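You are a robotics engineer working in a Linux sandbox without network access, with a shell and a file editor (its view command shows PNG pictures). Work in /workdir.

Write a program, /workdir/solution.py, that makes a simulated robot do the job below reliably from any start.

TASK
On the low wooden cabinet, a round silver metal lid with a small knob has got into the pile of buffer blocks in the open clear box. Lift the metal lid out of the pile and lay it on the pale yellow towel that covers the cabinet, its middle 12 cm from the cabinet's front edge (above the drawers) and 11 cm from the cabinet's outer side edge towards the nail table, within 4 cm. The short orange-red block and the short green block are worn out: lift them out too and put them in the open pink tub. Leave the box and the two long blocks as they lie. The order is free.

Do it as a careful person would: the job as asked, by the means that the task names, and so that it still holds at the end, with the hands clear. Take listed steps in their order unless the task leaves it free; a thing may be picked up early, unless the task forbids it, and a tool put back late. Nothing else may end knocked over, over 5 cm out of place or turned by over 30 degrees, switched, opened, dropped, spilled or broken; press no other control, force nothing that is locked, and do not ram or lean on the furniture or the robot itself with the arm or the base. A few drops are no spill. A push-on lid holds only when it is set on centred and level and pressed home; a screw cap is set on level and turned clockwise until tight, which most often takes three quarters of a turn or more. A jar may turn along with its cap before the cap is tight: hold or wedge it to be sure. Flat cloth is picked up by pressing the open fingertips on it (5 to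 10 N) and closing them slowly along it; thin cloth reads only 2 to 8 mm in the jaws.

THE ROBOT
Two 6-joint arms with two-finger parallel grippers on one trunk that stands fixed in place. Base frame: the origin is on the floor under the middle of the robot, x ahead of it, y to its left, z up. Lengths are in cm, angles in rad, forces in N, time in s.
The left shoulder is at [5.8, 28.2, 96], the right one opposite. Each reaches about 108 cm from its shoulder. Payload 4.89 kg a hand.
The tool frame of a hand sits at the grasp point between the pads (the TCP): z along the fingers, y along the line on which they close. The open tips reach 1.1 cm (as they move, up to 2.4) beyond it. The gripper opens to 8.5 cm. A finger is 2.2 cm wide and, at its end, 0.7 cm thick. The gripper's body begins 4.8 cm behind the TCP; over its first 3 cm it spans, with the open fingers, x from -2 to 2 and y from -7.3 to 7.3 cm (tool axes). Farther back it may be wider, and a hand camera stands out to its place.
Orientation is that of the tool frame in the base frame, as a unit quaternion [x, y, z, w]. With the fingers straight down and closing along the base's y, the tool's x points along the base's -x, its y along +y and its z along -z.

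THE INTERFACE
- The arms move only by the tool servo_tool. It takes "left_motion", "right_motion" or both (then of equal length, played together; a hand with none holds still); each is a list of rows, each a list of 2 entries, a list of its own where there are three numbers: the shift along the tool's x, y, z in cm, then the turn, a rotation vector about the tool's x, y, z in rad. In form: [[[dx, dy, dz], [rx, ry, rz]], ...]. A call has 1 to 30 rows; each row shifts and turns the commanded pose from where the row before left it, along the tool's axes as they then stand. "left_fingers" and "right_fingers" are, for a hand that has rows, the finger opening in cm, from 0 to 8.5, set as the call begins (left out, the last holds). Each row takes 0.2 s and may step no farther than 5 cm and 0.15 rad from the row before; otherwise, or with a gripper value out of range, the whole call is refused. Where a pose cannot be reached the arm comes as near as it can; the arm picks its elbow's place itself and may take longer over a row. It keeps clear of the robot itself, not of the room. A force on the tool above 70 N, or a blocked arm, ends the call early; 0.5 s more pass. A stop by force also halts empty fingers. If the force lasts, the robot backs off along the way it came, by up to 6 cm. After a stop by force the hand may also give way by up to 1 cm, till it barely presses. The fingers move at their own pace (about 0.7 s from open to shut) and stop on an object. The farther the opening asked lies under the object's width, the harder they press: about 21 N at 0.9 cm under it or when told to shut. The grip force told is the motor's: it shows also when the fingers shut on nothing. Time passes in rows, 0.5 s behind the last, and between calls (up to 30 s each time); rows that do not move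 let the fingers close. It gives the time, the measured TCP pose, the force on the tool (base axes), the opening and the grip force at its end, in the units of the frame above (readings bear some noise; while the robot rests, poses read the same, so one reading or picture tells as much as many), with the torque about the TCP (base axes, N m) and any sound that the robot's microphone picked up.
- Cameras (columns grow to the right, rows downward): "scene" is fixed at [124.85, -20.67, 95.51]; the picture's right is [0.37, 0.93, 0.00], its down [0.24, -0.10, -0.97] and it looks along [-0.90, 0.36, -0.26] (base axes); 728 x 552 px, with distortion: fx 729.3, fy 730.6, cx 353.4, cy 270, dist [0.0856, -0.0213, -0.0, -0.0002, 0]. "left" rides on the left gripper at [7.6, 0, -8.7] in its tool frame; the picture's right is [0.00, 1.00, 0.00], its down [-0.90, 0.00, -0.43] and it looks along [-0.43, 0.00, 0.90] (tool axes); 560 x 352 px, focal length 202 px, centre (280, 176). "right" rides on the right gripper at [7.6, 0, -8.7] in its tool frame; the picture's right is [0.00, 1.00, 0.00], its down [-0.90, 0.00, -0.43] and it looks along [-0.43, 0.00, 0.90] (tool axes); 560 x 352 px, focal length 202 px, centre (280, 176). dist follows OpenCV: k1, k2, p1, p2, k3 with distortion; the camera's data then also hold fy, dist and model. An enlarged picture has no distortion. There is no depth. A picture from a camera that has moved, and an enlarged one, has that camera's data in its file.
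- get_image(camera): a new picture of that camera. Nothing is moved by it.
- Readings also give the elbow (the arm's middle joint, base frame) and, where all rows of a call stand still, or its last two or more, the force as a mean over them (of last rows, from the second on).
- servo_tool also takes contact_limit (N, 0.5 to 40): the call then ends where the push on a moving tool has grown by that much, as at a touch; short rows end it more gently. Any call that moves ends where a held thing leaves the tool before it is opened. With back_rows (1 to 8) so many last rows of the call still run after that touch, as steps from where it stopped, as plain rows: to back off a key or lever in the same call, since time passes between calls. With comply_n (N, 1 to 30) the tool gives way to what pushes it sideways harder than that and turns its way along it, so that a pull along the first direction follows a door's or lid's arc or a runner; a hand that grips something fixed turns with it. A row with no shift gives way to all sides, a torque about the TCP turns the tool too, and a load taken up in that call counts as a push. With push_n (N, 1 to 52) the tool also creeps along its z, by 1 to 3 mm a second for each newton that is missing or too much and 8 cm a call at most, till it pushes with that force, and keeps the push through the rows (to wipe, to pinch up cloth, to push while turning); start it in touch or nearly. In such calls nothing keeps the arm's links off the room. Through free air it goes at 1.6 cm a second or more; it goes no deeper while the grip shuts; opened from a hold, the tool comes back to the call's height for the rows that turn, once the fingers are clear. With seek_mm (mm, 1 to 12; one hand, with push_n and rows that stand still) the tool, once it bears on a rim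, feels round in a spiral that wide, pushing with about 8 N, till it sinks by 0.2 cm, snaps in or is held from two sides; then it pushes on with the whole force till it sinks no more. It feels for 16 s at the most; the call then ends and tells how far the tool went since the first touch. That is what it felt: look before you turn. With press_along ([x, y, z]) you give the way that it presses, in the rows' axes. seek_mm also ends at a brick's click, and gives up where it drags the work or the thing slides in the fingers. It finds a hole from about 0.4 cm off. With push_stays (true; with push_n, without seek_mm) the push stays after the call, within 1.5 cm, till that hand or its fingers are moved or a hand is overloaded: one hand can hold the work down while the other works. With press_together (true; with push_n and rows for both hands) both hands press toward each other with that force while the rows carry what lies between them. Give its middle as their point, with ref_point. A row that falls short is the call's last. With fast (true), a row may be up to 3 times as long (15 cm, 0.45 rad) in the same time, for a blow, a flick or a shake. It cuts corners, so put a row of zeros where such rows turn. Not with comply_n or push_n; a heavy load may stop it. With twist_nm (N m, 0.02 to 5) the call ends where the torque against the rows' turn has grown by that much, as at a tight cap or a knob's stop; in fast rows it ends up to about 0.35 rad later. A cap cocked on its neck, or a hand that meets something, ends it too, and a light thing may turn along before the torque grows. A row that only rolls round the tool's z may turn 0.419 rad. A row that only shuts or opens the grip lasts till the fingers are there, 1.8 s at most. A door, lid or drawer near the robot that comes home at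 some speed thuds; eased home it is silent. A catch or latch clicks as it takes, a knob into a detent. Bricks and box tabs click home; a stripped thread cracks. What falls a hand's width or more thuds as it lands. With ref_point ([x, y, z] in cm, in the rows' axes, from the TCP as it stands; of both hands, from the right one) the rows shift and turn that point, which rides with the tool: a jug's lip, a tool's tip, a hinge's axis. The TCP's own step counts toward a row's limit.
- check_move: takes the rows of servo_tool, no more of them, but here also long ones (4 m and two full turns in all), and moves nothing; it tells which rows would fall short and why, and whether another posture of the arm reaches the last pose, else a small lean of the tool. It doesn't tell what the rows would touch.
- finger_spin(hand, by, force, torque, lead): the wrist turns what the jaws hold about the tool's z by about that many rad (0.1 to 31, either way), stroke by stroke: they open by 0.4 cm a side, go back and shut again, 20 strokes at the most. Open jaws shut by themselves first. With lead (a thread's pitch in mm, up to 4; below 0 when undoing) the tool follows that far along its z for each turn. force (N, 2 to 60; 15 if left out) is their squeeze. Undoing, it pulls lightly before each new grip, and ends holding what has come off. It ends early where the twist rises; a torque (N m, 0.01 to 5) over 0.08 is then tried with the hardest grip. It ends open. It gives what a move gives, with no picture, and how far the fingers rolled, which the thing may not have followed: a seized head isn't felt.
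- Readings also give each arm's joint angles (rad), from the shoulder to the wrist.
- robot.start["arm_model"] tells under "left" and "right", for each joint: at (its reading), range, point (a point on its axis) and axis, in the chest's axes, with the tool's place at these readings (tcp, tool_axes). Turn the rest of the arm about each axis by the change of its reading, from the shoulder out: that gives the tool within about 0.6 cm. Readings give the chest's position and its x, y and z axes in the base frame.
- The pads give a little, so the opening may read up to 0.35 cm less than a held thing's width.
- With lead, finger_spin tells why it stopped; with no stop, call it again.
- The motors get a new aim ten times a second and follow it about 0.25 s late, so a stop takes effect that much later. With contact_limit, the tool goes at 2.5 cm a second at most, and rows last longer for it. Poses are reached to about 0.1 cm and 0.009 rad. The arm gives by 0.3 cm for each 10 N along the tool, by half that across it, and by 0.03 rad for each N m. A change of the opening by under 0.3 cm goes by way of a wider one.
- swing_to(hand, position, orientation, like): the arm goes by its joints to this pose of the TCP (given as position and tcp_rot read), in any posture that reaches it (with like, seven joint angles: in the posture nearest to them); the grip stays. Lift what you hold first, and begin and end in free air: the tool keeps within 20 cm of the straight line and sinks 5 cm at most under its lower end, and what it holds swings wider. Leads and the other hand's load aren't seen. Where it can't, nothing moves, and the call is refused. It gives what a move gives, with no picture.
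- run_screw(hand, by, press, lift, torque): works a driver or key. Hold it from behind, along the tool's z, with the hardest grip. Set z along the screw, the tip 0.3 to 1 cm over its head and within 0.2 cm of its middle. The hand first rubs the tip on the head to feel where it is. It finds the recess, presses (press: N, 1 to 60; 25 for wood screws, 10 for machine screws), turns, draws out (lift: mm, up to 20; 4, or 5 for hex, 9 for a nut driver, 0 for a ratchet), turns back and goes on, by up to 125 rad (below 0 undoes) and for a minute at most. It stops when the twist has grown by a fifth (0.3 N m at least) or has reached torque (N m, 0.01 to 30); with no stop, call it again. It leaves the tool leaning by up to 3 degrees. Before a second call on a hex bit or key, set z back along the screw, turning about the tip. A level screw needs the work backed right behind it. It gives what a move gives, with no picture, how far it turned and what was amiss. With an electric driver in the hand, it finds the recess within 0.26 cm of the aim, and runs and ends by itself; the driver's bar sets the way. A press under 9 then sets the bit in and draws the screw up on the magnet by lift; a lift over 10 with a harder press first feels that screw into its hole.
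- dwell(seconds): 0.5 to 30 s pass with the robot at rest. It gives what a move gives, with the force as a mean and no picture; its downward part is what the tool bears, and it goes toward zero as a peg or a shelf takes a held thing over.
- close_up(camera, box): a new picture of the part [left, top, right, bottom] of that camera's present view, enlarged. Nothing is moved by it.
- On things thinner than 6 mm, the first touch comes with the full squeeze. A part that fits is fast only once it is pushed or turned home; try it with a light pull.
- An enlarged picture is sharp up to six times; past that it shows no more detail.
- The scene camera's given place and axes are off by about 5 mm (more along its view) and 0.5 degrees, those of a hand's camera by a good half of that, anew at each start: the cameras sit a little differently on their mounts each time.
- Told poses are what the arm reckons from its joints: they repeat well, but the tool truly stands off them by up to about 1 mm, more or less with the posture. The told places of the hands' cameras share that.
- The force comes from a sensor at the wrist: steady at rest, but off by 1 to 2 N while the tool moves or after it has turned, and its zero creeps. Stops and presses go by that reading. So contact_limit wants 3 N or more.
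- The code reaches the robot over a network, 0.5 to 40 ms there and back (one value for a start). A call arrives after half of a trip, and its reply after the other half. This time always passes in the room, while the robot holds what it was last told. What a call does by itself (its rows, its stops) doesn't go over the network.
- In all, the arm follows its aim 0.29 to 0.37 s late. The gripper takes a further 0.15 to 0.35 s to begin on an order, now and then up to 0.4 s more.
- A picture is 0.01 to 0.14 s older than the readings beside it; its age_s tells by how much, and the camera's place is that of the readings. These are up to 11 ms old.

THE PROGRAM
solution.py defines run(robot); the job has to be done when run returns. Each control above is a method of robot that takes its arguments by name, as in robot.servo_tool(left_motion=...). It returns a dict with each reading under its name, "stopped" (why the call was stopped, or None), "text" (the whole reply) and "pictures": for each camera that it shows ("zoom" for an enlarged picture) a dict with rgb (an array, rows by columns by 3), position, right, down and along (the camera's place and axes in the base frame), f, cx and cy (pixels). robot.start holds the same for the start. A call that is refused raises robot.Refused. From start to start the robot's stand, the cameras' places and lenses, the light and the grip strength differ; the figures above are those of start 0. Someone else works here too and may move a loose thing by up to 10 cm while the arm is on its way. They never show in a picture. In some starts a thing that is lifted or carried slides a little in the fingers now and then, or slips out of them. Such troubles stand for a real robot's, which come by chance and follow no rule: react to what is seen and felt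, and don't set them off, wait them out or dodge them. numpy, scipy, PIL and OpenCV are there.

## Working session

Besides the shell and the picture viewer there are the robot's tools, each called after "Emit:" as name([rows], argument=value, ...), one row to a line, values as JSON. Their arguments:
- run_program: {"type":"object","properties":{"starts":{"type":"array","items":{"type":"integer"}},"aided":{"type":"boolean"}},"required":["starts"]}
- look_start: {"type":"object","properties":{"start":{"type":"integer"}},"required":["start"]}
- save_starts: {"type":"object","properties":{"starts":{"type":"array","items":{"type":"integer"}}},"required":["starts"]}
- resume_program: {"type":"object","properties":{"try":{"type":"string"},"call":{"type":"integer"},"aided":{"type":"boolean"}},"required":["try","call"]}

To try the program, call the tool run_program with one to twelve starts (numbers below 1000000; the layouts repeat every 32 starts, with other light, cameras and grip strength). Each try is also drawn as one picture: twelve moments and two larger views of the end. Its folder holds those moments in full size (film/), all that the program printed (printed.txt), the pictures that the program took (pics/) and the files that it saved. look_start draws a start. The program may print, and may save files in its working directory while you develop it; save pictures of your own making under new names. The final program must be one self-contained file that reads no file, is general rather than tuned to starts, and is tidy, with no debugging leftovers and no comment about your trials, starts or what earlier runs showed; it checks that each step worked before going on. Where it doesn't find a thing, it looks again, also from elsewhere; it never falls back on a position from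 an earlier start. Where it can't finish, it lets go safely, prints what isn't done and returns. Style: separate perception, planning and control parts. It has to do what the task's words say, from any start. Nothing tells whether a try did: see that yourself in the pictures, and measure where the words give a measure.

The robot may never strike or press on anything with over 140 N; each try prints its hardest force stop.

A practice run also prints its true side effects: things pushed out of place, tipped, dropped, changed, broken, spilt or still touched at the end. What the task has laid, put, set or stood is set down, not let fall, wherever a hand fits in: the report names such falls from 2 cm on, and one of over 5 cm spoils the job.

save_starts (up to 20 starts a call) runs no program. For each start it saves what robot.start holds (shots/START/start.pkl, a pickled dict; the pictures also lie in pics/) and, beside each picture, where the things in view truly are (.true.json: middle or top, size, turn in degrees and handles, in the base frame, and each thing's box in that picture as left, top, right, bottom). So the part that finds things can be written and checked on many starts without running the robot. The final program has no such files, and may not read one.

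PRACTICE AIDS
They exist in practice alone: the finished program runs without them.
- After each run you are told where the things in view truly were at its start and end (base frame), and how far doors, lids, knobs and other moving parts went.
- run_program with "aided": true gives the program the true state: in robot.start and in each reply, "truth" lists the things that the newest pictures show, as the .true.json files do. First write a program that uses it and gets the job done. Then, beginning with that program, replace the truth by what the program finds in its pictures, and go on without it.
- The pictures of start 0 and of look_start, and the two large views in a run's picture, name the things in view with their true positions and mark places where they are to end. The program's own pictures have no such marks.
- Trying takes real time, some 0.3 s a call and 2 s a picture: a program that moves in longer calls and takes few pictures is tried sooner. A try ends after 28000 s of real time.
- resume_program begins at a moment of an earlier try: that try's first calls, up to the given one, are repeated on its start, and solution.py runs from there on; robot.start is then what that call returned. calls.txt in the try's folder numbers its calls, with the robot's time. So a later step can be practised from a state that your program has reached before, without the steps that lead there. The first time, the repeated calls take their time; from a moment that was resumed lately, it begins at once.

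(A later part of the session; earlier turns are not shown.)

```bash
cd /workdir && ls && cat runs/007_start4/log.txt | head -200 && wc -l src/*.py
```

```text
aided1.py
ba.pkl
ba.py
base.py
build.sh
col.py
collect_tail.py
mm.py
mont.py
perc.py
pics
rect.py
runs
shots
solution.py
src
start0
summ.py
t1.py
t2.py
t3.py
v
  #1 t=3.1 [57.73, -16.27, 89.9] [0. 0. 0.] [-0.4, -0.5, -0.6] 8.52 
  #2 t=4.7 [57.69, -16.29, 97.97] [0. 0. 0.] [0.1, -0.2, -0.8] 8.52 
  #3 t=6.2 [58.01, -19.98, 98.08] [0. 0. 0.] [-0.1, 0.2, -0.8] 8.52 
  #5 t=8.7 [58.02, 4.03, 97.95] [0. 0. 0.] [0.4, 0.1, -0.5] 8.52 
  #7 t=11.9 [80.71, -10.19, 78.86] [0. 0. 0.] [0.1, -0.2, -0.5] 8.52 
  #9 t=14.1 [75.68, 5.86, 85.85] [0. 0. 0.] [0.5, -0.3, -0.4] 8.52 
  #11 t=16.0 [80.65, -3.12, 77.35] [ -0. -22.  -0.] [0.2, -1.9, -0.9] 8.52 
  #13 t=18.2 [69.64, -10.15, 78.42] [  0.  -0. -32.] [1.1, 0.6, -1.0] 8.52 
  #15 t=22.7 [78.27, -23.3, 75.12] [-80.  32.   0.] [-3.0, 0.7, -2.1] 8.52 
  #17 t=25.3 [69.15, -13.13, 81.79] [-100.   -0.    0.] [-2.7, -0.9, -2.6] 8.52 
  #19 t=29.4 [70.55, -9.21, 89.05] [ 0. -0. -0.] [0.6, -0.4, -0.4] 8.52 
  #21 t=31.8 [68.58, 13.75, 88.12] [0. 0. 0.] [-0.1, -0.7, -0.7] 8.52 
  #23 t=35.5 [75.64, 6.71, 85.06] [-90.   0.  -0.] [-2.9, -1.7, -2.6] 8.52 
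SURVEY goal [ 69.72 -11.91  60.04] missing [] tub [66.07  1.97 62.14] t0 err [-0.13  0.07  0.04] t0 | lid [75.12 18.56 66.2 ] t37 err [-0.08  0.06  0.2 ] t37 | green [65.09 18.32 63.55] t0 err [-0.11  0.02  0.25] t0 | orange [65.1  14.36 64.28] t0 err [-0.1   0.16  1.58] t0
PLAN 13 (array([75.18, 17.26, 67.9 ]), array([-57.,  37.,   2.]), 2.0, 3.7, -1.01)
  #26 t=43.2 [75.26, 13.98, 72.11] [-58.  37.   2.] [-2.3, 1.8, -1.6] 3.72 
CONFIRM lid [75.2  18.53 66.08] t37 err [0.   0.03 0.08] t37
  #28 t=44.7 [75.31, 13.92, 72.24] [-57.  37.   1.] [-2.2, 1.0, -0.6] 3.72 
  #29 t=47.7 [75.3, 17.19, 67.73] [-57.  37.   1.] [-0.2, -0.1, -0.4] 3.72 feel
  #30 t=49.3 [75.29, 17.18, 67.73] [-57.  37.   1.] [-0.5, -0.1, -0.2] 2.08 
  #31 t=51.3 [75.3, 17.22, 72.95] [-57.  37.   1.] [-1.2, 0.0, -1.5] 2.08 
PLAN 6 (array([ 69.81, -11.89,  63.53]), array([ 0., -0., -0.]), 2.08, 3.38, -0.0)
  #33 t=55.5 [69.7, -11.92, 72.86] [-0. -0. -0.] [2.4, -1.2, -0.1] 2.08 
TUB True
  #35 t=59.9 [69.76, -11.92, 64.42] [-0. -0. -0.] [0.7, -0.3, -1.2] 2.08 feel
  #36 t=61.7 [69.83, -11.85, 63.59] [ 0. -1. -0.] [-0.3, 0.2, 1.3] 2.08 feel
  #37 t=63.3 [69.83, -11.85, 63.59] [ 0. -1. -0.] [-0.6, 0.3, 1.2] 3.4 
  #38 t=65.9 [69.81, -11.82, 77.99] [ 0. -1. -0.] [-0.5, -0.3, 0.3] 3.4 
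  #39 t=67.7 [72.82, -8.64, 89.09] [-0.  0.  0.] [-0.4, 0.2, 0.4] 8.52 
  #41 t=70.2 [71.1, 14.41, 87.99] [-1. -0. -0.] [-1.1, 0.5, 0.7] 8.52 
  #43 t=73.8 [77.99, 7.34, 85.01] [-90.   0.   0.] [-3.6, 0.2, -0.7] 8.52 
SURVEY goal [ 69.72 -11.91  60.04] missing [] tub [66.1   1.93 62.14] t0 err [-0.1   0.03  0.04] t0 | lid [ 69.8  -11.83  61.34] t1 err [-0.1   0.07 -0.06] t0 | green [65.1  18.26 63.53] t0 err [-0.1   0.06  0.23] t0 | orange [65.1  14.31 64.14] t0 err [-0.1   0.21  1.44] t0
PLAN 9 (array([65.1 , 18.26, 66.02]), array([-86.,   0.,   0.]), 2.0, 3.7, 2.15)
  #46 t=78.8 [65.17, 18.33, 71.13] [-87.   0.  -0.] [-3.8, -1.1, -0.8] 3.72 
CONFIRM green [65.1  18.25 63.54] t0 err [-0.1   0.05  0.24] t0
  #48 t=80.1 [65.11, 18.22, 71.13] [-87.  -0.   0.] [-2.5, -0.1, -0.8] 3.72 
  #49 t=82.9 [65.11, 18.23, 66.04] [-87.   0.   0.] [-0.9, -0.5, -0.8] 3.72 feel
  #50 t=84.8 [65.11, 18.23, 66.05] [-87.   0.   0.] [-1.2, -0.7, -0.4] 2.0 
  #51 t=87.2 [65.07, 18.21, 73.49] [-87.   0.   0.] [-0.5, -0.7, -0.3] 2.0 
PLAN 6 (array([66.4 , -0.19, 65.76]), array([-90.,   0.,  -0.]), 2.0, 3.3, -0.18)
  #53 t=90.4 [66.51, -0.14, 73.47] [-90.   0.   0.] [0.4, -0.6, -0.9] 2.0 
TUB True
  #55 t=93.9 [66.37, -0.16, 66.64] [-90.   0.  -0.] [-0.1, 0.7, 1.0] 2.0 feel
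  #56 t=96.0 [66.39, -0.15, 66.03] [-90.   0.  -0.] [-0.1, -0.2, 1.2] 2.0 feel stopped in row 8 (right hand): the force on the tool changed by as much as was asked; the commanded pose now l
  #57 t=97.6 [66.39, -0.15, 65.98] [-90.   0.  -0.] [-0.6, 0.6, -0.8] 3.28 
  #58 t=100.0 [66.33, -0.19, 78.02] [-90.   0.  -0.] [-0.9, -0.4, -1.5] 3.28 
  #59 t=103.7 [72.8, -8.59, 89.08] [-0.  0. -0.] [1.4, 0.2, 1.2] 8.52 
  #61 t=106.1 [71.1, 14.37, 87.91] [-1. -0.  0.] [1.4, -0.1, 1.2] 8.52 
  #63 t=109.7 [77.93, 7.37, 85.05] [-90.   0.  -0.] [-0.9, -0.5, -0.9] 8.52 
SURVEY goal [ 69.72 -11.91  60.04] missing [] tub [66.15  1.91 62.14] t0 err [-0.05  0.01  0.04] t0 | lid [ 69.81 -11.81  61.4 ] t1 err [-0.09  0.09  0.  ] t0 | green [66.32 -0.02 63.94] t0 err [-0.08  0.18  0.74] t0 | orange [65.12 14.19 62.77] t0 err [-0.08  0.09  0.07] t0
PLAN 85 (array([65.12, 14.83, 64.41]), array([  0., -15.,  -0.]), 2.4, 4.1, 0.99)
  #66 t=117.1 [65.1, 16.59, 71.12] [  0. -15.  -0.] [2.9, -1.3, 1.1] 4.12 
CONFIRM orange [65.15 14.19 62.83] t0 err [-0.05  0.09  0.13] t0
  #68 t=118.3 [65.09, 16.59, 71.14] [  1. -15.  -0.] [2.0, -1.1, 0.7] 4.12 
  #69 t=121.8 [65.11, 14.74, 64.56] [  1. -15.  -0.] [0.0, 0.4, 0.4] 4.12 feel
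  #70 t=123.4 [65.11, 14.73, 64.58] [  1. -15.  -0.] [0.3, 0.5, 0.4] 2.4 
  #71 t=125.8 [65.09, 14.72, 72.39] [  1. -15.  -0.] [0.2, 0.1, -0.2] 2.4 
PLAN 9 (array([66.45,  4.05, 64.58]), array([-90.,  -0.,  -0.]), 2.4, 3.7, -0.22)
  #73 t=130.0 [66.35, 4.12, 72.51] [-90.  -0.   0.] [-2.9, 0.6, -2.7] 2.4 
TUB True
  #75 t=133.7 [66.57, 4.12, 65.34] [-90.   0.  -0.] [0.0, -0.4, 0.4] 2.4 feel
  #76 t=136.2 [66.58, 4.0, 64.36] [-90.   0.  -0.] [1.2, -1.0, 2.0] 2.4 feel stopped in row 10 (right hand): the force on the tool changed by as much as was asked; the commanded pose now 
  #77 t=137.9 [66.48, 4.05, 64.25] [-90.   0.  -0.] [-0.4, 0.1, 0.5] 3.76 
  #78 t=140.5 [66.46, 4.04, 78.07] [-90.   0.  -0.] [0.0, -0.1, -0.1] 3.76 
  #79 t=144.1 [72.91, -8.57, 89.05] [-1. -0.  0.] [3.5, 1.1, 1.3] 8.48 
  #81 t=146.6 [70.92, 14.39, 88.01] [-0.  0.  0.] [3.2, 1.2, 2.3] 8.48 
  #83 t=150.2 [77.98, 7.34, 85.02] [-90.  -0.  -0.] [0.0, 0.6, 0.6] 8.48 
  #85 t=156.0 [65.94, 7.48, 84.04] [-91.  -0.  -0.] [1.1, 0.3, 0.6] 8.48 
  #87 t=158.2 [78.82, -8.71, 84.97] [-91.   0.   0.] [0.8, -0.2, 0.2] 8.48 
  #89 t=160.7 [66.94, -4.58, 86.07] [-45.   0.  -0.] [1.9, 0.8, 1.4] 8.48 
  #91 t=163.1 [77.84, 3.33, 87.04] [-1.  0.  0.] [3.0, 0.8, 2.0] 8.48 
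SURVEY goal [ 69.72 -11.91  60.04] missing [] tub [66.18  1.73 62.14] t0 err [-0.12  0.03  0.04] t0 | lid [ 69.81 -11.85  61.27] t1 err [-0.09  0.05 -0.13] t0 | orange [66.45  4.16 62.82] t0 err [-0.05  0.06  0.12] t0 | green [66.45 -0.29 63.17] t0 err [-0.15  0.01 -0.03] t0
done: the lid lies at its place on the towel and both short blocks are in the tub
cpu 16.8
  155 src/a_head.py
  463 src/b_perc.py
  286 src/c_plan.py
  332 src/d_ctrl.py
   53 src/z_debug.py
 1289 total
```

```bash
cd /workdir && cat src/a_head.py src/b_perc.py
```

```text
"""Lay the metal lid on the towel and put the two short buffer blocks in the pink tub.

The right hand does the work and its camera does the looking.  The robot stands before
the cabinet's drawers, with the nail table to its right.  Lengths are in cm, in the base
frame unless said otherwise.  Parts: geometry, perception, planning, control, the job.
"""
from dataclasses import dataclass
from functools import cached_property
from itertools import product

import cv2
import numpy as np
from scipy.optimize import least_squares
from scipy.spatial.transform import Rotation

# ======================================================================================
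# The task and the sizes of things
# ======================================================================================

GOAL_FROM_FRONT, GOAL_FROM_SIDE, GOAL_TOLERANCE = 12.0, 11.0, 4.0
WORN_BLOCKS = ("green", "orange")

BLOCK_SIZE = {"orange": np.array([2.4, 2.4, 4.6]), "green": np.array([2.0, 2.0, 5.6]),
              "yellow": np.array([9.0, 2.5, 2.5]), "grey": np.array([9.0, 2.5, 2.5])}
VESSEL_SIZE = {"tub": np.array([10.0, 11.5, 4.3]), "box": np.array([18.5, 11.8, 6.7])}
VESSEL_FLOOR, VESSEL_WALL, VESSEL_TAPER, VESSEL_CORNER = 0.4, 0.25, 0.5, 1.2
CABINET_DEPTH, CABINET_WIDTH, CABINET_WALL, CABINET_WALL_HEIGHT = 36.2, 48.6, 2.2, 5.5
TOWEL_THICKNESS = 0.4
LID_RADIUS, LID_RIM_HEIGHT, LID_TOP_RADIUS, LID_TOP_HEIGHT = 3.42, 0.4, 2.68, 0.65
KNOB_RADIUS, KNOB_HEIGHT, LID_HEIGHT = 1.0, 2.3, 2.7

CAMERA_ON_TOOL = np.array([7.6, 0.0, -8.7])
FULL_OPENING = 8.5

# ======================================================================================
# Geometry
# ======================================================================================

UP = np.array([0.0, 0.0, 1.0])
FINGERS_DOWN = np.diag([-1.0, 1.0, -1.0])
CUBE = np.array(list(product((-0.5, 0.5), repeat=3)))


@dataclass(frozen=True)
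class Pose:
    """A frame: its origin, and its axes as columns."""
    at: np.ndarray
    axes: np.ndarray

    def place(self, points):
        return np.asarray(points) @ self.axes.T + self.at

    def local(self, points):
        return (np.asarray(points) - self.at) @ self.axes

    def then(self, other):
        return Pose(self.place(other.at), self.axes @ other.axes)

    def inverse(self):
        return Pose(-self.at @ self.axes, self.axes.T)

    def shifted(self, shift):
        return Pose(self.at + shift, self.axes)

    def at_height(self, z):
        return self.shifted((z - self.at[2]) * UP)


def unit(vectors):
    return vectors / np.maximum(np.linalg.norm(vectors, axis=-1, keepdims=True), 1e-9)


def turn(axis, degrees):
    """Rotation matrix, or a stack of them, about an axis."""
    return Rotation.from_rotvec(np.multiply.outer(np.radians(degrees), axis)).as_matrix()


def turn_between(a, b):
    """The least rotation that takes direction a to direction b."""
    axis = np.cross(a, b)
    return turn(unit(axis), np.degrees(np.arctan2(np.linalg.norm(axis), np.dot(a, b))))


def hand_axes(yaw, lean_x=0.0, lean_y=0.0):
    """Tool axes: fingers down, turned about the vertical, then leaned (degrees)."""
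    lean = Rotation.from_rotvec([lean_x, lean_y, 0.0], degrees=True).as_matrix()
    return lean @ turn(UP, yaw) @ FINGERS_DOWN


def hand_angles(axes):
    """The inverse of hand_axes."""
    lean = turn_between(-UP, axes[:, 2])
    spin = lean.T @ axes @ FINGERS_DOWN
    return np.r_[np.degrees(np.arctan2(spin[1, 0], spin[0, 0])),
                 Rotation.from_matrix(lean).as_rotvec(degrees=True)[:2]]


def grid(xs, ys, zs):
    return np.stack(np.meshgrid(xs, ys, zs, indexing="ij"), -1).reshape(-1, 3).astype(float)


def span(half, step):
    """Evenly spaced values from -half to half, at most a step apart."""
    return np.linspace(-half, half, int(np.ceil(2 * half / step)) + 1)


def segment(a, b, step):
    """Points on a straight line, and its direction at each."""
    a, b = np.array(a, float), np.array(b, float)
    points = np.linspace(a, b, int(np.ceil(np.linalg.norm(b - a) / step)) + 1)
    return points, np.tile(unit(b - a), (len(points), 1))


def circle(radius, z, count):
    """Points on a level circle, and its direction at each."""
    angle = np.arange(count) * 2 * np.pi / count
    out = np.column_stack([np.cos(angle), np.sin(angle), 0 * angle])
    return radius * out + z * UP, np.cross(UP, out)


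def joined(*curves):
    return tuple(np.concatenate(part) for part in zip(*curves))


def rectangle(length, width, z, step, corner=0.0):
    """The straight sides of a level rectangle, without its rounded corners."""
    x, y = length / 2, width / 2
    return joined(*[segment([corner - x, s * y, z], [x - corner, s * y, z], step) for s in (-1, 1)],
                  *[segment([s * x, corner - y, z], [s * x, y - corner, z], step) for s in (-1, 1)])


def box_distance(points, middle, size):
    """Signed distance of points from a box that lies along the axes."""
    beyond = np.abs(points - middle) - size / 2
    return np.linalg.norm(np.maximum(beyond, 0), axis=-1) + np.minimum(beyond.max(-1), 0)


def tip_reach(opening):
    """How far the finger tips, which swing on links, stand beyond the TCP."""
    return np.sqrt(5.7 ** 2 - (opening / 2 - 0.63) ** 2) - 3.3


def hand_boxes(opening):
    """The fingers, their links and the palm as boxes (middle, size) in the tool frame."""
    tip = tip_reach(opening)
    parts = ((2.2, 0.75, 0.0, 3.8), (1.6, 1.45, 1.2, 3.8),
             (3.9, 1.8, 3.8, 5.7), (3.9, 3.1, 4.4, 10.0))
    boxes = [(np.array([0, side * (opening + thick) / 2, tip - (near + far) / 2]),
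              np.array([wide, thick, far - near]))
             for wide, thick, near, far in parts for side in (-1, 1)]
    links = (np.array([0, 0, -6.0]), np.array([3.9, opening + 1.0, 2.4]))
    palm = (np.array([0, 0, -15.0]), np.array([7.6, 9.0, 16.0]))
    return boxes + [links, palm]


# ======================================================================================
# Perception
# ======================================================================================

EDGE_DIRECTIONS = 12
PLAN_PIXELS_PER_CM = 12

# Tests on log(R/G), log(G/B) and log brightness, each taken relative to the towel's.
COLOURS = {
    "towel": lambda red, warm, light: (abs(red) < 0.06) & (abs(warm) < 0.1) & (light > -0.5),
    "orange": lambda red, warm, light: (red > 0.45) & (red > 0.2 - 0.53 * light) & (light > -1.5),
    "green": lambda red, warm, light: (red < -0.2) & (warm > 0.1),
    "yellow": lambda red, warm, light: (abs(red) < 0.18) & (warm > 0.25),
    "pink": lambda red, warm, light: (abs(red - 0.24) < 0.12) & (warm < 0) & (light > -0.9),
    "neutral": lambda red, warm, light: (red < 0.06) & (warm < -0.14),
    "dark": lambda red, warm, light: (red < 0.06) & (warm < -0.12) & (light < -0.5),
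    "clear": lambda red, warm, light: (red < 0.1) & (warm < -0.03) & (light < -0.15),
}


class View:
    """A picture of the hand camera, with what is worked out from it."""

    def __init__(self, picture, mount, white, hidden):
        """mount: the camera's shift and turn on the hand; white: the towel's log colour;
        hidden: point sets whose hulls block the sight."""
        self.rgb = np.asarray(picture["rgb"], np.float32)
        self.size = np.array(self.rgb.shape[1::-1])
        self.told = Pose(np.array(picture["position"], float),
                         np.column_stack([picture["right"], picture["down"], picture["along"]]))
        self.focal, self.centre = picture["f"], np.array([picture["cx"], picture["cy"]])
        self.white, self.hidden, self.masks = white, hidden, {}
        self.remount(mount)

    def remount(self, mount):
        self.eye = self.told.then(Pose(mount[:3], Rotation.from_rotvec(mount[3:]).as_matrix()))

    def project(self, points):
        seen = self.eye.local(points)
        return seen[..., :2] / np.maximum(seen[..., 2:], 0.5) * self.focal + self.centre

    def pixels_per_cm(self, points):
        return self.focal / np.maximum(self.eye.local(points)[..., 2], 0.5)

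    def rays(self, pixels):
        flat = (np.asarray(pixels) - self.centre) / self.focal
        return unit(flat @ self.eye.axes[:, :2].T + self.eye.axes[:, 2])

    def on_level(self, pixels, z):
        rays = self.rays(pixels)
        return self.eye.at + rays * (z - self.eye.at[2]) / rays[..., 2:]

    def lookup(self, points):
        """Rows and columns of points, and whether they are in sight."""
        pixels = np.rint(self.project(points)).astype(int)
        inside = np.clip(pixels, 0, self.size - 1)
        rows, columns = inside[..., 1], inside[..., 0]
        return rows, columns, (pixels == inside).all(-1) & self.in_sight[rows, columns]

    def plan(self, image, middle, half):
        """An image redrawn on a level square as from above; rows run along x."""
        steps = span(half, 1 / PLAN_PIXELS_PER_CM)
        pixels = self.project(middle + grid(steps, steps, [0])).astype(np.float32)
        return cv2.remap(image.astype(np.float32), pixels.reshape(len(steps), -1, 2), None,
                         cv2.INTER_LINEAR)

    def mask(self, colour):
        if colour not in self.masks:
            r, g, b = np.moveaxis(self.log_colour - self.white, -1, 0)
            test = COLOURS[colour](r - g, g - b, np.maximum(r, g))
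            self.masks[colour] = test & self.in_sight
        return self.masks[colour]

    @cached_property
    def log_colour(self):
        return np.log(cv2.GaussianBlur(self.rgb, (0, 0), 0.9) + 4)

    @cached_property
    def in_sight(self):
        blocked = np.zeros(self.rgb.shape[:2], np.uint8)
        for points in self.hidden:
            cv2.fillConvexPoly(blocked, cv2.convexHull(self.project(points).astype(np.int32)), 1)
        return cv2.dilate(blocked, np.ones((9, 9), np.uint8)) == 0

    @cached_property
    def edge_distance(self):
        """For each direction, the distance in pixels to the nearest edge that runs that way."""
        r, g, b = np.moveaxis(np.log(cv2.GaussianBlur(self.rgb, (0, 0), 1.1) + 25), -1, 0)
        channels = np.dstack([(r + g + b) / 3, 2 * (r - g), 2 * (g - b)])
        dx, dy = (cv2.Sobel(channels, cv2.CV_32F, *order) * 1000 for order in ((1, 0), (0, 1)))
        strongest = np.hypot(dx, dy).argmax(-1)[..., None]
        dx, dy = (np.take_along_axis(d, strongest, -1)[..., 0] for d in (dx, dy))
        edges = cv2.Canny(dx.astype(np.int16), dy.astype(np.int16), 200, 420, L2gradient=True) > 0
        direction = np.arctan2(dx, -dy) / np.pi * EDGE_DIRECTIONS
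        maps = []
        for index in range(EDGE_DIRECTIONS):
            along = (direction - index + 1.1) % EDGE_DIRECTIONS < 2.2
            maps.append(cv2.distanceTransform(np.uint8(~(edges & along)), cv2.DIST_L2, 5))
        return np.minimum(maps, 1000)


def blobs(mask, least_area):
    """The connected parts of a mask, largest first."""
    clean = cv2.morphologyEx(np.uint8(mask), cv2.MORPH_OPEN, np.ones((3, 3), np.uint8))
    _, labels, stats, _ = cv2.connectedComponentsWithStats(clean, connectivity=4)
    areas = stats[1:, cv2.CC_STAT_AREA]
    return [labels == index + 1 for index in np.argsort(-areas) if areas[index] >= least_area]


def centroid(blob):
    return np.argwhere(blob).mean(0)[::-1]


def triangulate(views, pixels):
    """The point nearest to the rays through one pixel of each view."""
    across = [np.eye(3) - np.outer(ray, ray) for ray in map(View.rays, views, pixels)]
    return np.linalg.lstsq(sum(across), sum(a @ v.eye.at for a, v in zip(across, views)),
                           rcond=None)[0]


# ---- The towel, and the camera's place on the hand ------------------------------------

def towel_blob(view):
    """The large pale yellow patch that is bordered by dark red wood, or None."""
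    r, g, b = np.moveaxis(view.log_colour, -1, 0)
    pale = (abs(r - g - 0.05) < 0.11) & (abs(g - b - 0.32) < 0.19) & view.in_sight
    if pale.sum() < 1000:
        return None
    best, best_border = None, 0.2
    for blob in blobs(pale & (g > np.percentile(g[pale], 95) - 0.35), 1000):
        around = (cv2.dilate(np.uint8(blob), np.ones((13, 13), np.uint8)) > 0) & ~blob
        border = np.mean((r - g)[around] > np.median((r - g)[blob]) + 0.25)
        if border > best_border:
            best, best_border = blob, border
    return best


def find_towel(views):
    """The middle of the towel's outline and its log colour, from two wide views; or None."""
    patches = [towel_blob(view) for view in views]
    if any(patch is None for patch in patches):
        return None
    pixels = np.argwhere(patches[0])[::3, ::-1]

    def mismatch(z):
        rows, columns, seen = views[1].lookup(views[0].on_level(pixels, z))
        return np.sum(seen & ~patches[1][rows, columns]) + 0.2 * np.sum(~seen)

    rough = triangulate(views, [centroid(patch) for patch in patches])
    z = min(rough[2] + span(12, 0.2), key=mismatch)
    points = np.concatenate([view.on_level(np.argwhere(patch)[:, ::-1], z)
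                             for view, patch in zip(views, patches)])
    middle = np.percentile(points, [0.5, 99.5], axis=0).mean(0)
    return middle, np.median(views[0].log_colour[patches[0]], axis=0)


def barest_spot(view, middle, half=22):
    """The middle of the largest circle of bare towel."""
    bare = np.uint8(view.plan(view.mask("towel"), middle, half) > 0.5)
    bare = cv2.morphologyEx(bare, cv2.MORPH_CLOSE, np.ones((9, 9), np.uint8))
    room = cv2.distanceTransform(np.pad(bare, 1), cv2.DIST_L2, 5)[1:-1, 1:-1]
    cell = np.array(np.unravel_index(room.argmax(), room.shape))
    return middle + np.r_[cell / PLAN_PIXELS_PER_CM - half, 0]


def match_weave(first, second, middle, half=12, patch=18, search=28):
    """Pixels of two views that show the same bits of the towel's pattern."""
    plans = [view.plan(view.log_colour[..., 1], middle, half) for view in (first, second)]
    plans = [plan - cv2.GaussianBlur(plan, (0, 0), 8) for plan in plans]
    bare = np.minimum(*[view.plan(view.mask("towel"), middle, half) for view in (first, second)])
    reach, cells = patch + search, []
    for i, j in product(range(reach, len(bare) - reach, 24), repeat=2):
        window = np.s_[i - patch:i + patch, j - patch:j + patch]
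        if bare[window].mean() < 0.95:
            continue
        likeness = cv2.matchTemplate(plans[1][i - reach:i + reach, j - reach:j + reach],
                                     plans[0][window], cv2.TM_CCOEFF_NORMED)
        u, v = np.unravel_index(likeness.argmax(), likeness.shape)
        if likeness[u, v] > 0.7 and 0 < u < 2 * search and 0 < v < 2 * search:
            peak = [(a - c) / (2 * (a + c - 2 * b) - 1e-9)
                    for a, b, c in (likeness[u - 1:u + 2, v], likeness[u, v - 1:v + 2])]
            cells.append([[i, j, 0], [i + u + peak[0] - search, j + v + peak[1] - search, 0]])
    points = middle + np.reshape(cells, (-1, 2, 3)) / PLAN_PIXELS_PER_CM - [half, half, 0]
    return first.project(points[:, 0]), second.project(points[:, 1])


def calibrate(views, spot):
    """The camera's mount and the towel's height that make shifted and leaning views agree.

    Gives None if the views do not settle them.
    """
    matches = [(view, *match_weave(views[0], view, spot)) for view in views[1:]]
    if min(len(pixels) for _, pixels, _ in matches) < 6:
        return None

    def gaps(values):
        for view in views:
            view.remount(values[:6])
        z = spot[2] + values[6]
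        return np.concatenate([(view.project(views[0].on_level(a, z)) - b).ravel()
                               for view, a, b in matches])

    fit = least_squares(gaps, np.zeros(7), loss="soft_l1", x_scale=[1, 1, 1, 0.03, 0.03, 0.03, 1])
    sound = np.median(abs(fit.fun)) < 1.0 and np.linalg.norm(fit.x[:3]) < 2.0
    return (fit.x[:6], spot[2] + fit.x[6]) if sound else None


# ---- Things that are found by their outlines ------------------------------------------

@dataclass(frozen=True)
class Outline:
    """Edges of a thing in its own frame, and points on it that show one colour."""
    points: np.ndarray
    directions: np.ndarray
    inner: np.ndarray
    colour: str


def flat_outline(size, z, corner, colour):
    return Outline(*rectangle(size[0], size[1], z, 0.8, corner),
                   grid(span(0.4 * size[0], 2.0), span(0.35 * size[1], 1.5), [z]), colour)


def cabinet_outline():
    x, y, z = CABINET_DEPTH / 2, CABINET_WIDTH / 2, CABINET_WALL_HEIGHT - 0.2
    edges = joined(segment([-x, 8 - y, -TOWEL_THICKNESS], [-x, y - 3, -TOWEL_THICKNESS], 1.0),
                   segment([x, 3 - y, z], [x, y - 3, z], 3.0),
                   *[segment([5 - x, s * y, z], [x - 2, s * y, z], 1.5) for s in (-1, 1)])
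    return Outline(*edges, grid(span(12, 6), span(18, 6), [0]), "towel")


LID_FACE = joined(circle(2.3, LID_TOP_HEIGHT, 10), circle(1.5, LID_TOP_HEIGHT, 6))[0]
OUTLINES = {
    "cabinet": cabinet_outline(),
    "tub": flat_outline(VESSEL_SIZE["tub"], VESSEL_SIZE["tub"][2], VESSEL_CORNER, "pink"),
    "box": flat_outline(VESSEL_SIZE["box"], VESSEL_SIZE["box"][2], VESSEL_CORNER, "clear"),
    "yellow": flat_outline(BLOCK_SIZE["yellow"], BLOCK_SIZE["yellow"][2] / 2, 0.3, "yellow"),
    "grey": flat_outline(BLOCK_SIZE["grey"], BLOCK_SIZE["grey"][2] / 2, 0.3, "dark"),
    "lid": Outline(*circle(LID_RADIUS, LID_RIM_HEIGHT, 48), LID_FACE, "neutral"),
    "knob": Outline(*circle(KNOB_RADIUS, KNOB_HEIGHT, 24), LID_FACE, "neutral"),
    "lid and knob": Outline(*joined(circle(LID_RADIUS, LID_RIM_HEIGHT, 48),
                                    circle(LID_TOP_RADIUS, LID_TOP_HEIGHT, 24),
                                    circle(KNOB_RADIUS, KNOB_HEIGHT, 24)), LID_FACE, "neutral"),
}


def outline_score(outline, views, at, axes, tolerance):
    """How well the views bear out each of many poses, from 0 to 1."""
    to_base = np.swapaxes(axes, 1, 2)
    points = outline.points @ to_base + at[:, None]
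    ahead = points + 0.1 * outline.directions @ to_base
    inner = outline.inner @ to_base + at[:, None]
    on_edge = edge_count = in_colour = colour_count = 0.0
    for view in views:
        rows, columns, seen = view.lookup(points)
        step = view.project(ahead) - view.project(points)
        direction = np.rint(np.arctan2(step[..., 1], step[..., 0]) / np.pi * EDGE_DIRECTIONS)
        gap = view.edge_distance[direction.astype(int) % EDGE_DIRECTIONS, rows, columns]
        gap = gap / (tolerance * view.pixels_per_cm(at)[:, None])
        on_edge += np.sum(seen / (1 + gap ** 2), -1)
        edge_count += seen.sum(-1)
        rows, columns, seen = view.lookup(inner)
        in_colour += np.sum(seen & view.mask(outline.colour)[rows, columns], -1)
        colour_count += seen.sum(-1)
    edges = on_edge / np.maximum(edge_count, 0.55 * len(views) * len(outline.points))
    return edges * (0.3 + 0.7 * np.minimum(1.4 * in_colour / np.maximum(colour_count, 1), 1))


def outline_fit(name, views, pose, tolerance=0.2):
    return outline_score(OUTLINES[name], views, pose.at[None], pose.axes[None], tolerance)[0]


def refine_outline(name, views, pose, free, spread=0.5):
    """Improve a pose by a narrowing random search; unless free, the thing stays level."""
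    outline, random = OUTLINES[name], np.random.default_rng(0)
    radius = np.linalg.norm(outline.points[:, :2], axis=1).mean()
    moves = np.array([1, 1, 1, 1.5, 1.5, 0] if free else [1, 1, 0, 0, 0, 1])
    while spread > 0.02:
        steps = random.normal(size=(120 if free else 50, 6)) * moves * spread
        steps[0] = 0
        turns = Rotation.from_rotvec(steps[:, 3:] / radius)
        scores = outline_score(outline, views, pose.at + steps[:, :3],
                               pose.axes @ turns.as_matrix(), max(spread, 0.12))
        best = np.argsort(-scores)[:4]
        pose = Pose(pose.at + steps[best, :3].mean(0), pose.axes @ turns[best].mean().as_matrix())
        spread *= 0.75
    return pose


def search_outline(name, views, places, turns, least_score, free=False, tries=6):
    """The best pose near any of the places and turns, or None if none is convincing."""
    if len(places) == 0:
        return None
    scores = np.array([outline_score(OUTLINES[name], views, places, axes[None], 0.6)
                       for axes in turns])
    poses = []
    for _ in range(tries):
        which, where = np.unravel_index(scores.argmax(), scores.shape)
        poses.append(refine_outline(name, views, Pose(places[where], turns[which]), free))
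        scores[:, where] = -1
    best = max(poses, key=lambda pose: outline_fit(name, views, pose))
    return best if outline_fit(name, views, best) >= least_score else None


def places_showing(name, views, places, most):
    """Those places at which the views show most of a thing's colour."""
    outline, hits, count = OUTLINES[name], 0, 0
    for view in views:
        rows, columns, seen = view.lookup(places[:, None] + circle(1.0, outline.inner[0, 2], 6)[0])
        hits += np.sum(seen & view.mask(outline.colour)[rows, columns], -1)
        count += seen.sum(-1)
    share = hits / np.maximum(count, 3.6 * len(views))
    order = np.argsort(-share)[:most]
    return places[order[share[order] > 0.5]]


def find_cabinet(views, near):
    """The frame in the middle of the cabinet's top, at the towel's height; x points back."""
    places = near + grid(span(8, 0.8), span(8, 0.8), [0])
    return search_outline("cabinet", views, places, turn(UP, span(20, 2.5)), 0.45)


def over_cabinet(cabinet, heights):
    return cabinet.place(grid(span(CABINET_DEPTH / 2, 0.9), span(CABINET_WIDTH / 2, 0.9), heights))


def find_vessel(name, views, cabinet):
    """The frame in the middle of a vessel's underside, or None."""
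    outline, places = OUTLINES[name], over_cabinet(cabinet, [0])
    probes = places[:, None] + grid(span(4, 2), span(4, 2), [outline.inner[0, 2] / 2])
    hits = 0
    for view in views:
        rows, columns, seen = view.lookup(probes)
        hits += np.sum(np.where(seen, view.mask(outline.colour)[rows, columns], 0.3), -1)
    places = places[np.argsort(-hits)[:300]]
    return search_outline(name, views, places, turn(UP, np.arange(-90, 90, 7.5)), 0.35)


def find_long_block(name, views, cabinet):
    height = VESSEL_FLOOR + BLOCK_SIZE[name][2] / 2
    places = places_showing(name, views, over_cabinet(cabinet, [height]), 150)
    return search_outline(name, views, places, turn(UP, np.arange(-90, 90, 10)), 0.3)


def find_lid(views, cabinet):
    """The frame in the middle of the lid's underside, with z toward the knob; or None."""
    places = places_showing("lid", views, over_cabinet(cabinet, np.arange(0, 8, 0.9)), 500)
    leans = [turn(turn(UP, bearing)[:, 0], lean)
             for lean, count in ((0, 1), (20, 6), (40, 12), (60, 16))
             for bearing in np.arange(count) * 360 / count]
    pose = search_outline("lid", views, places, leans, 0.45, free=True, tries=10)
    if pose is None:
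        return None
    upright = refine_outline("lid and knob", views, pose, free=True, spread=0.15)
    if outline_fit("knob", views, upright) > 0.55 * outline_fit("lid", views, upright):
        return upright
    return pose.then(Pose(LID_RIM_HEIGHT * UP, turn([1, 0, 0], 180)))


# ---- Things that are found by their colour --------------------------------------------

BEARINGS = circle(1.0, 0, 24)[0][:, :2]


@dataclass(frozen=True)
class Sighting:
    view: View
    middle: np.ndarray
    extents: np.ndarray
    clear: np.ndarray


def sight_block(name, view):
    """A block's blob in a view, or None: its middle, how far it extends in each direction,
    and whether that end of it is in the clear."""
    found = blobs(view.mask(name), 40)
    if not found:
        return None
    hull = cv2.convexHull(np.argwhere(found[0])[:, ::-1].astype(np.int32))[:, 0]
    extents = hull @ BEARINGS.T
    ends = hull[extents.argmax(0)]
    others = np.uint8(np.any([view.mask(colour) for colour in WORN_BLOCKS if colour != name], 0))
    others = cv2.morphologyEx(others, cv2.MORPH_OPEN, np.ones((3, 3), np.uint8)) > 0
    clear = cv2.erode(np.uint8(view.in_sight & ~others), np.ones((9, 9), np.uint8), borderValue=0)
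    return Sighting(view, centroid(found[0]), extents.max(0), clear[ends[:, 1], ends[:, 0]] > 0)


def block_gaps(name, pose, sightings):
    """By how much the block's outline at a pose stands beyond its blobs, in cm."""
    rounding = 0.15
    corners = pose.place(CUBE * (BLOCK_SIZE[name] - 2 * rounding))
    gaps = []
    for sighting in sightings:
        gap = (sighting.view.project(corners) @ BEARINGS.T).max(0) - sighting.extents
        gap = gap / sighting.view.pixels_per_cm(pose.at) + rounding
        gaps.append(np.where(sighting.clear, gap, np.minimum(gap, 0)))
    return np.concatenate(gaps)


def refine_block(name, pose, sightings, may_lean):
    """The cost and pose of the best fit; the block may be partly hidden, but its blobs
    may not stick out of it."""
    def moved(values):
        turned = Rotation.from_rotvec(values[3:] if may_lean else values[3] * UP)
        return Pose(pose.at + values[:3], turned.as_matrix() @ pose.axes)

    def errors(values):
        gaps = block_gaps(name, moved(values), sightings)
        return np.where(gaps > 0, 0.07 * np.sqrt(np.log1p((gaps / 0.07) ** 2)), gaps)

    fit = least_squares(errors, np.zeros(6 if may_lean else 4), loss="soft_l1", f_scale=0.2,
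                        max_nfev=30)
    return fit.cost * (1.8 if may_lean else 1.0), moved(fit.x)


def find_block(name, views, cabinet):
    """The frame in the middle of a short block, with z along it; or None."""
    sightings = list(filter(None, (sight_block(name, view) for view in views)))
    if len(sightings) < 2:
        return None
    middle = triangulate([s.view for s in sightings], [s.middle for s in sightings])
    postures = [(0, yaw) for yaw in range(0, 90, 30)] + [(90, yaw) for yaw in range(0, 180, 30)]
    postures += [(lean, yaw) for lean in (25, 65) for yaw in range(0, 360, 60)]
    fits = [refine_block(name, Pose(middle, turn(UP, yaw) @ turn([0, 1, 0], lean)), sightings,
                         may_lean=lean % 90 != 0) for lean, yaw in postures]
    _, pose = min(fits, key=lambda fit: fit[0])
    agrees = np.median(abs(block_gaps(name, pose, sightings))) < 0.15
    return pose if agrees and 0 < cabinet.local(pose.at)[2] < 10 else None


# ---- All things together --------------------------------------------------------------

THINGS = ("tub", "box", "yellow", "grey", "lid") + WORN_BLOCKS


def find_thing(name, views, cabinet):
    if name == "lid":
        return find_lid(views, cabinet)
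    if name in VESSEL_SIZE:
        return find_vessel(name, views, cabinet)
    return (find_block if name in WORN_BLOCKS else find_long_block)(name, views, cabinet)


def confirm(name, pose, views, close_view):
    """The pose of the lid or a short block, improved by a close view; None if it has gone."""
    views = [*views, close_view]
    if name == "lid":
        if knob_is_up(pose):
            pose = refine_outline("lid and knob", [*views, close_view], pose, free=True, spread=0.15)
        return pose if outline_fit("lid", [close_view], pose, 0.3) > 0.4 else None
    sightings = [sight_block(name, view) for view in views]
    if sightings[-1] is None:
        return None
    leans = abs(pose.axes[2]).max() < 0.9999
    _, pose = refine_block(name, pose, list(filter(None, sightings)), leans)
    gaps = block_gaps(name, pose, sightings[-1:])
    return pose if np.median(abs(gaps)) < 0.2 and gaps.min() > -0.35 else None


def knob_is_up(lid):
    return lid.axes[2, 2] > 0
```

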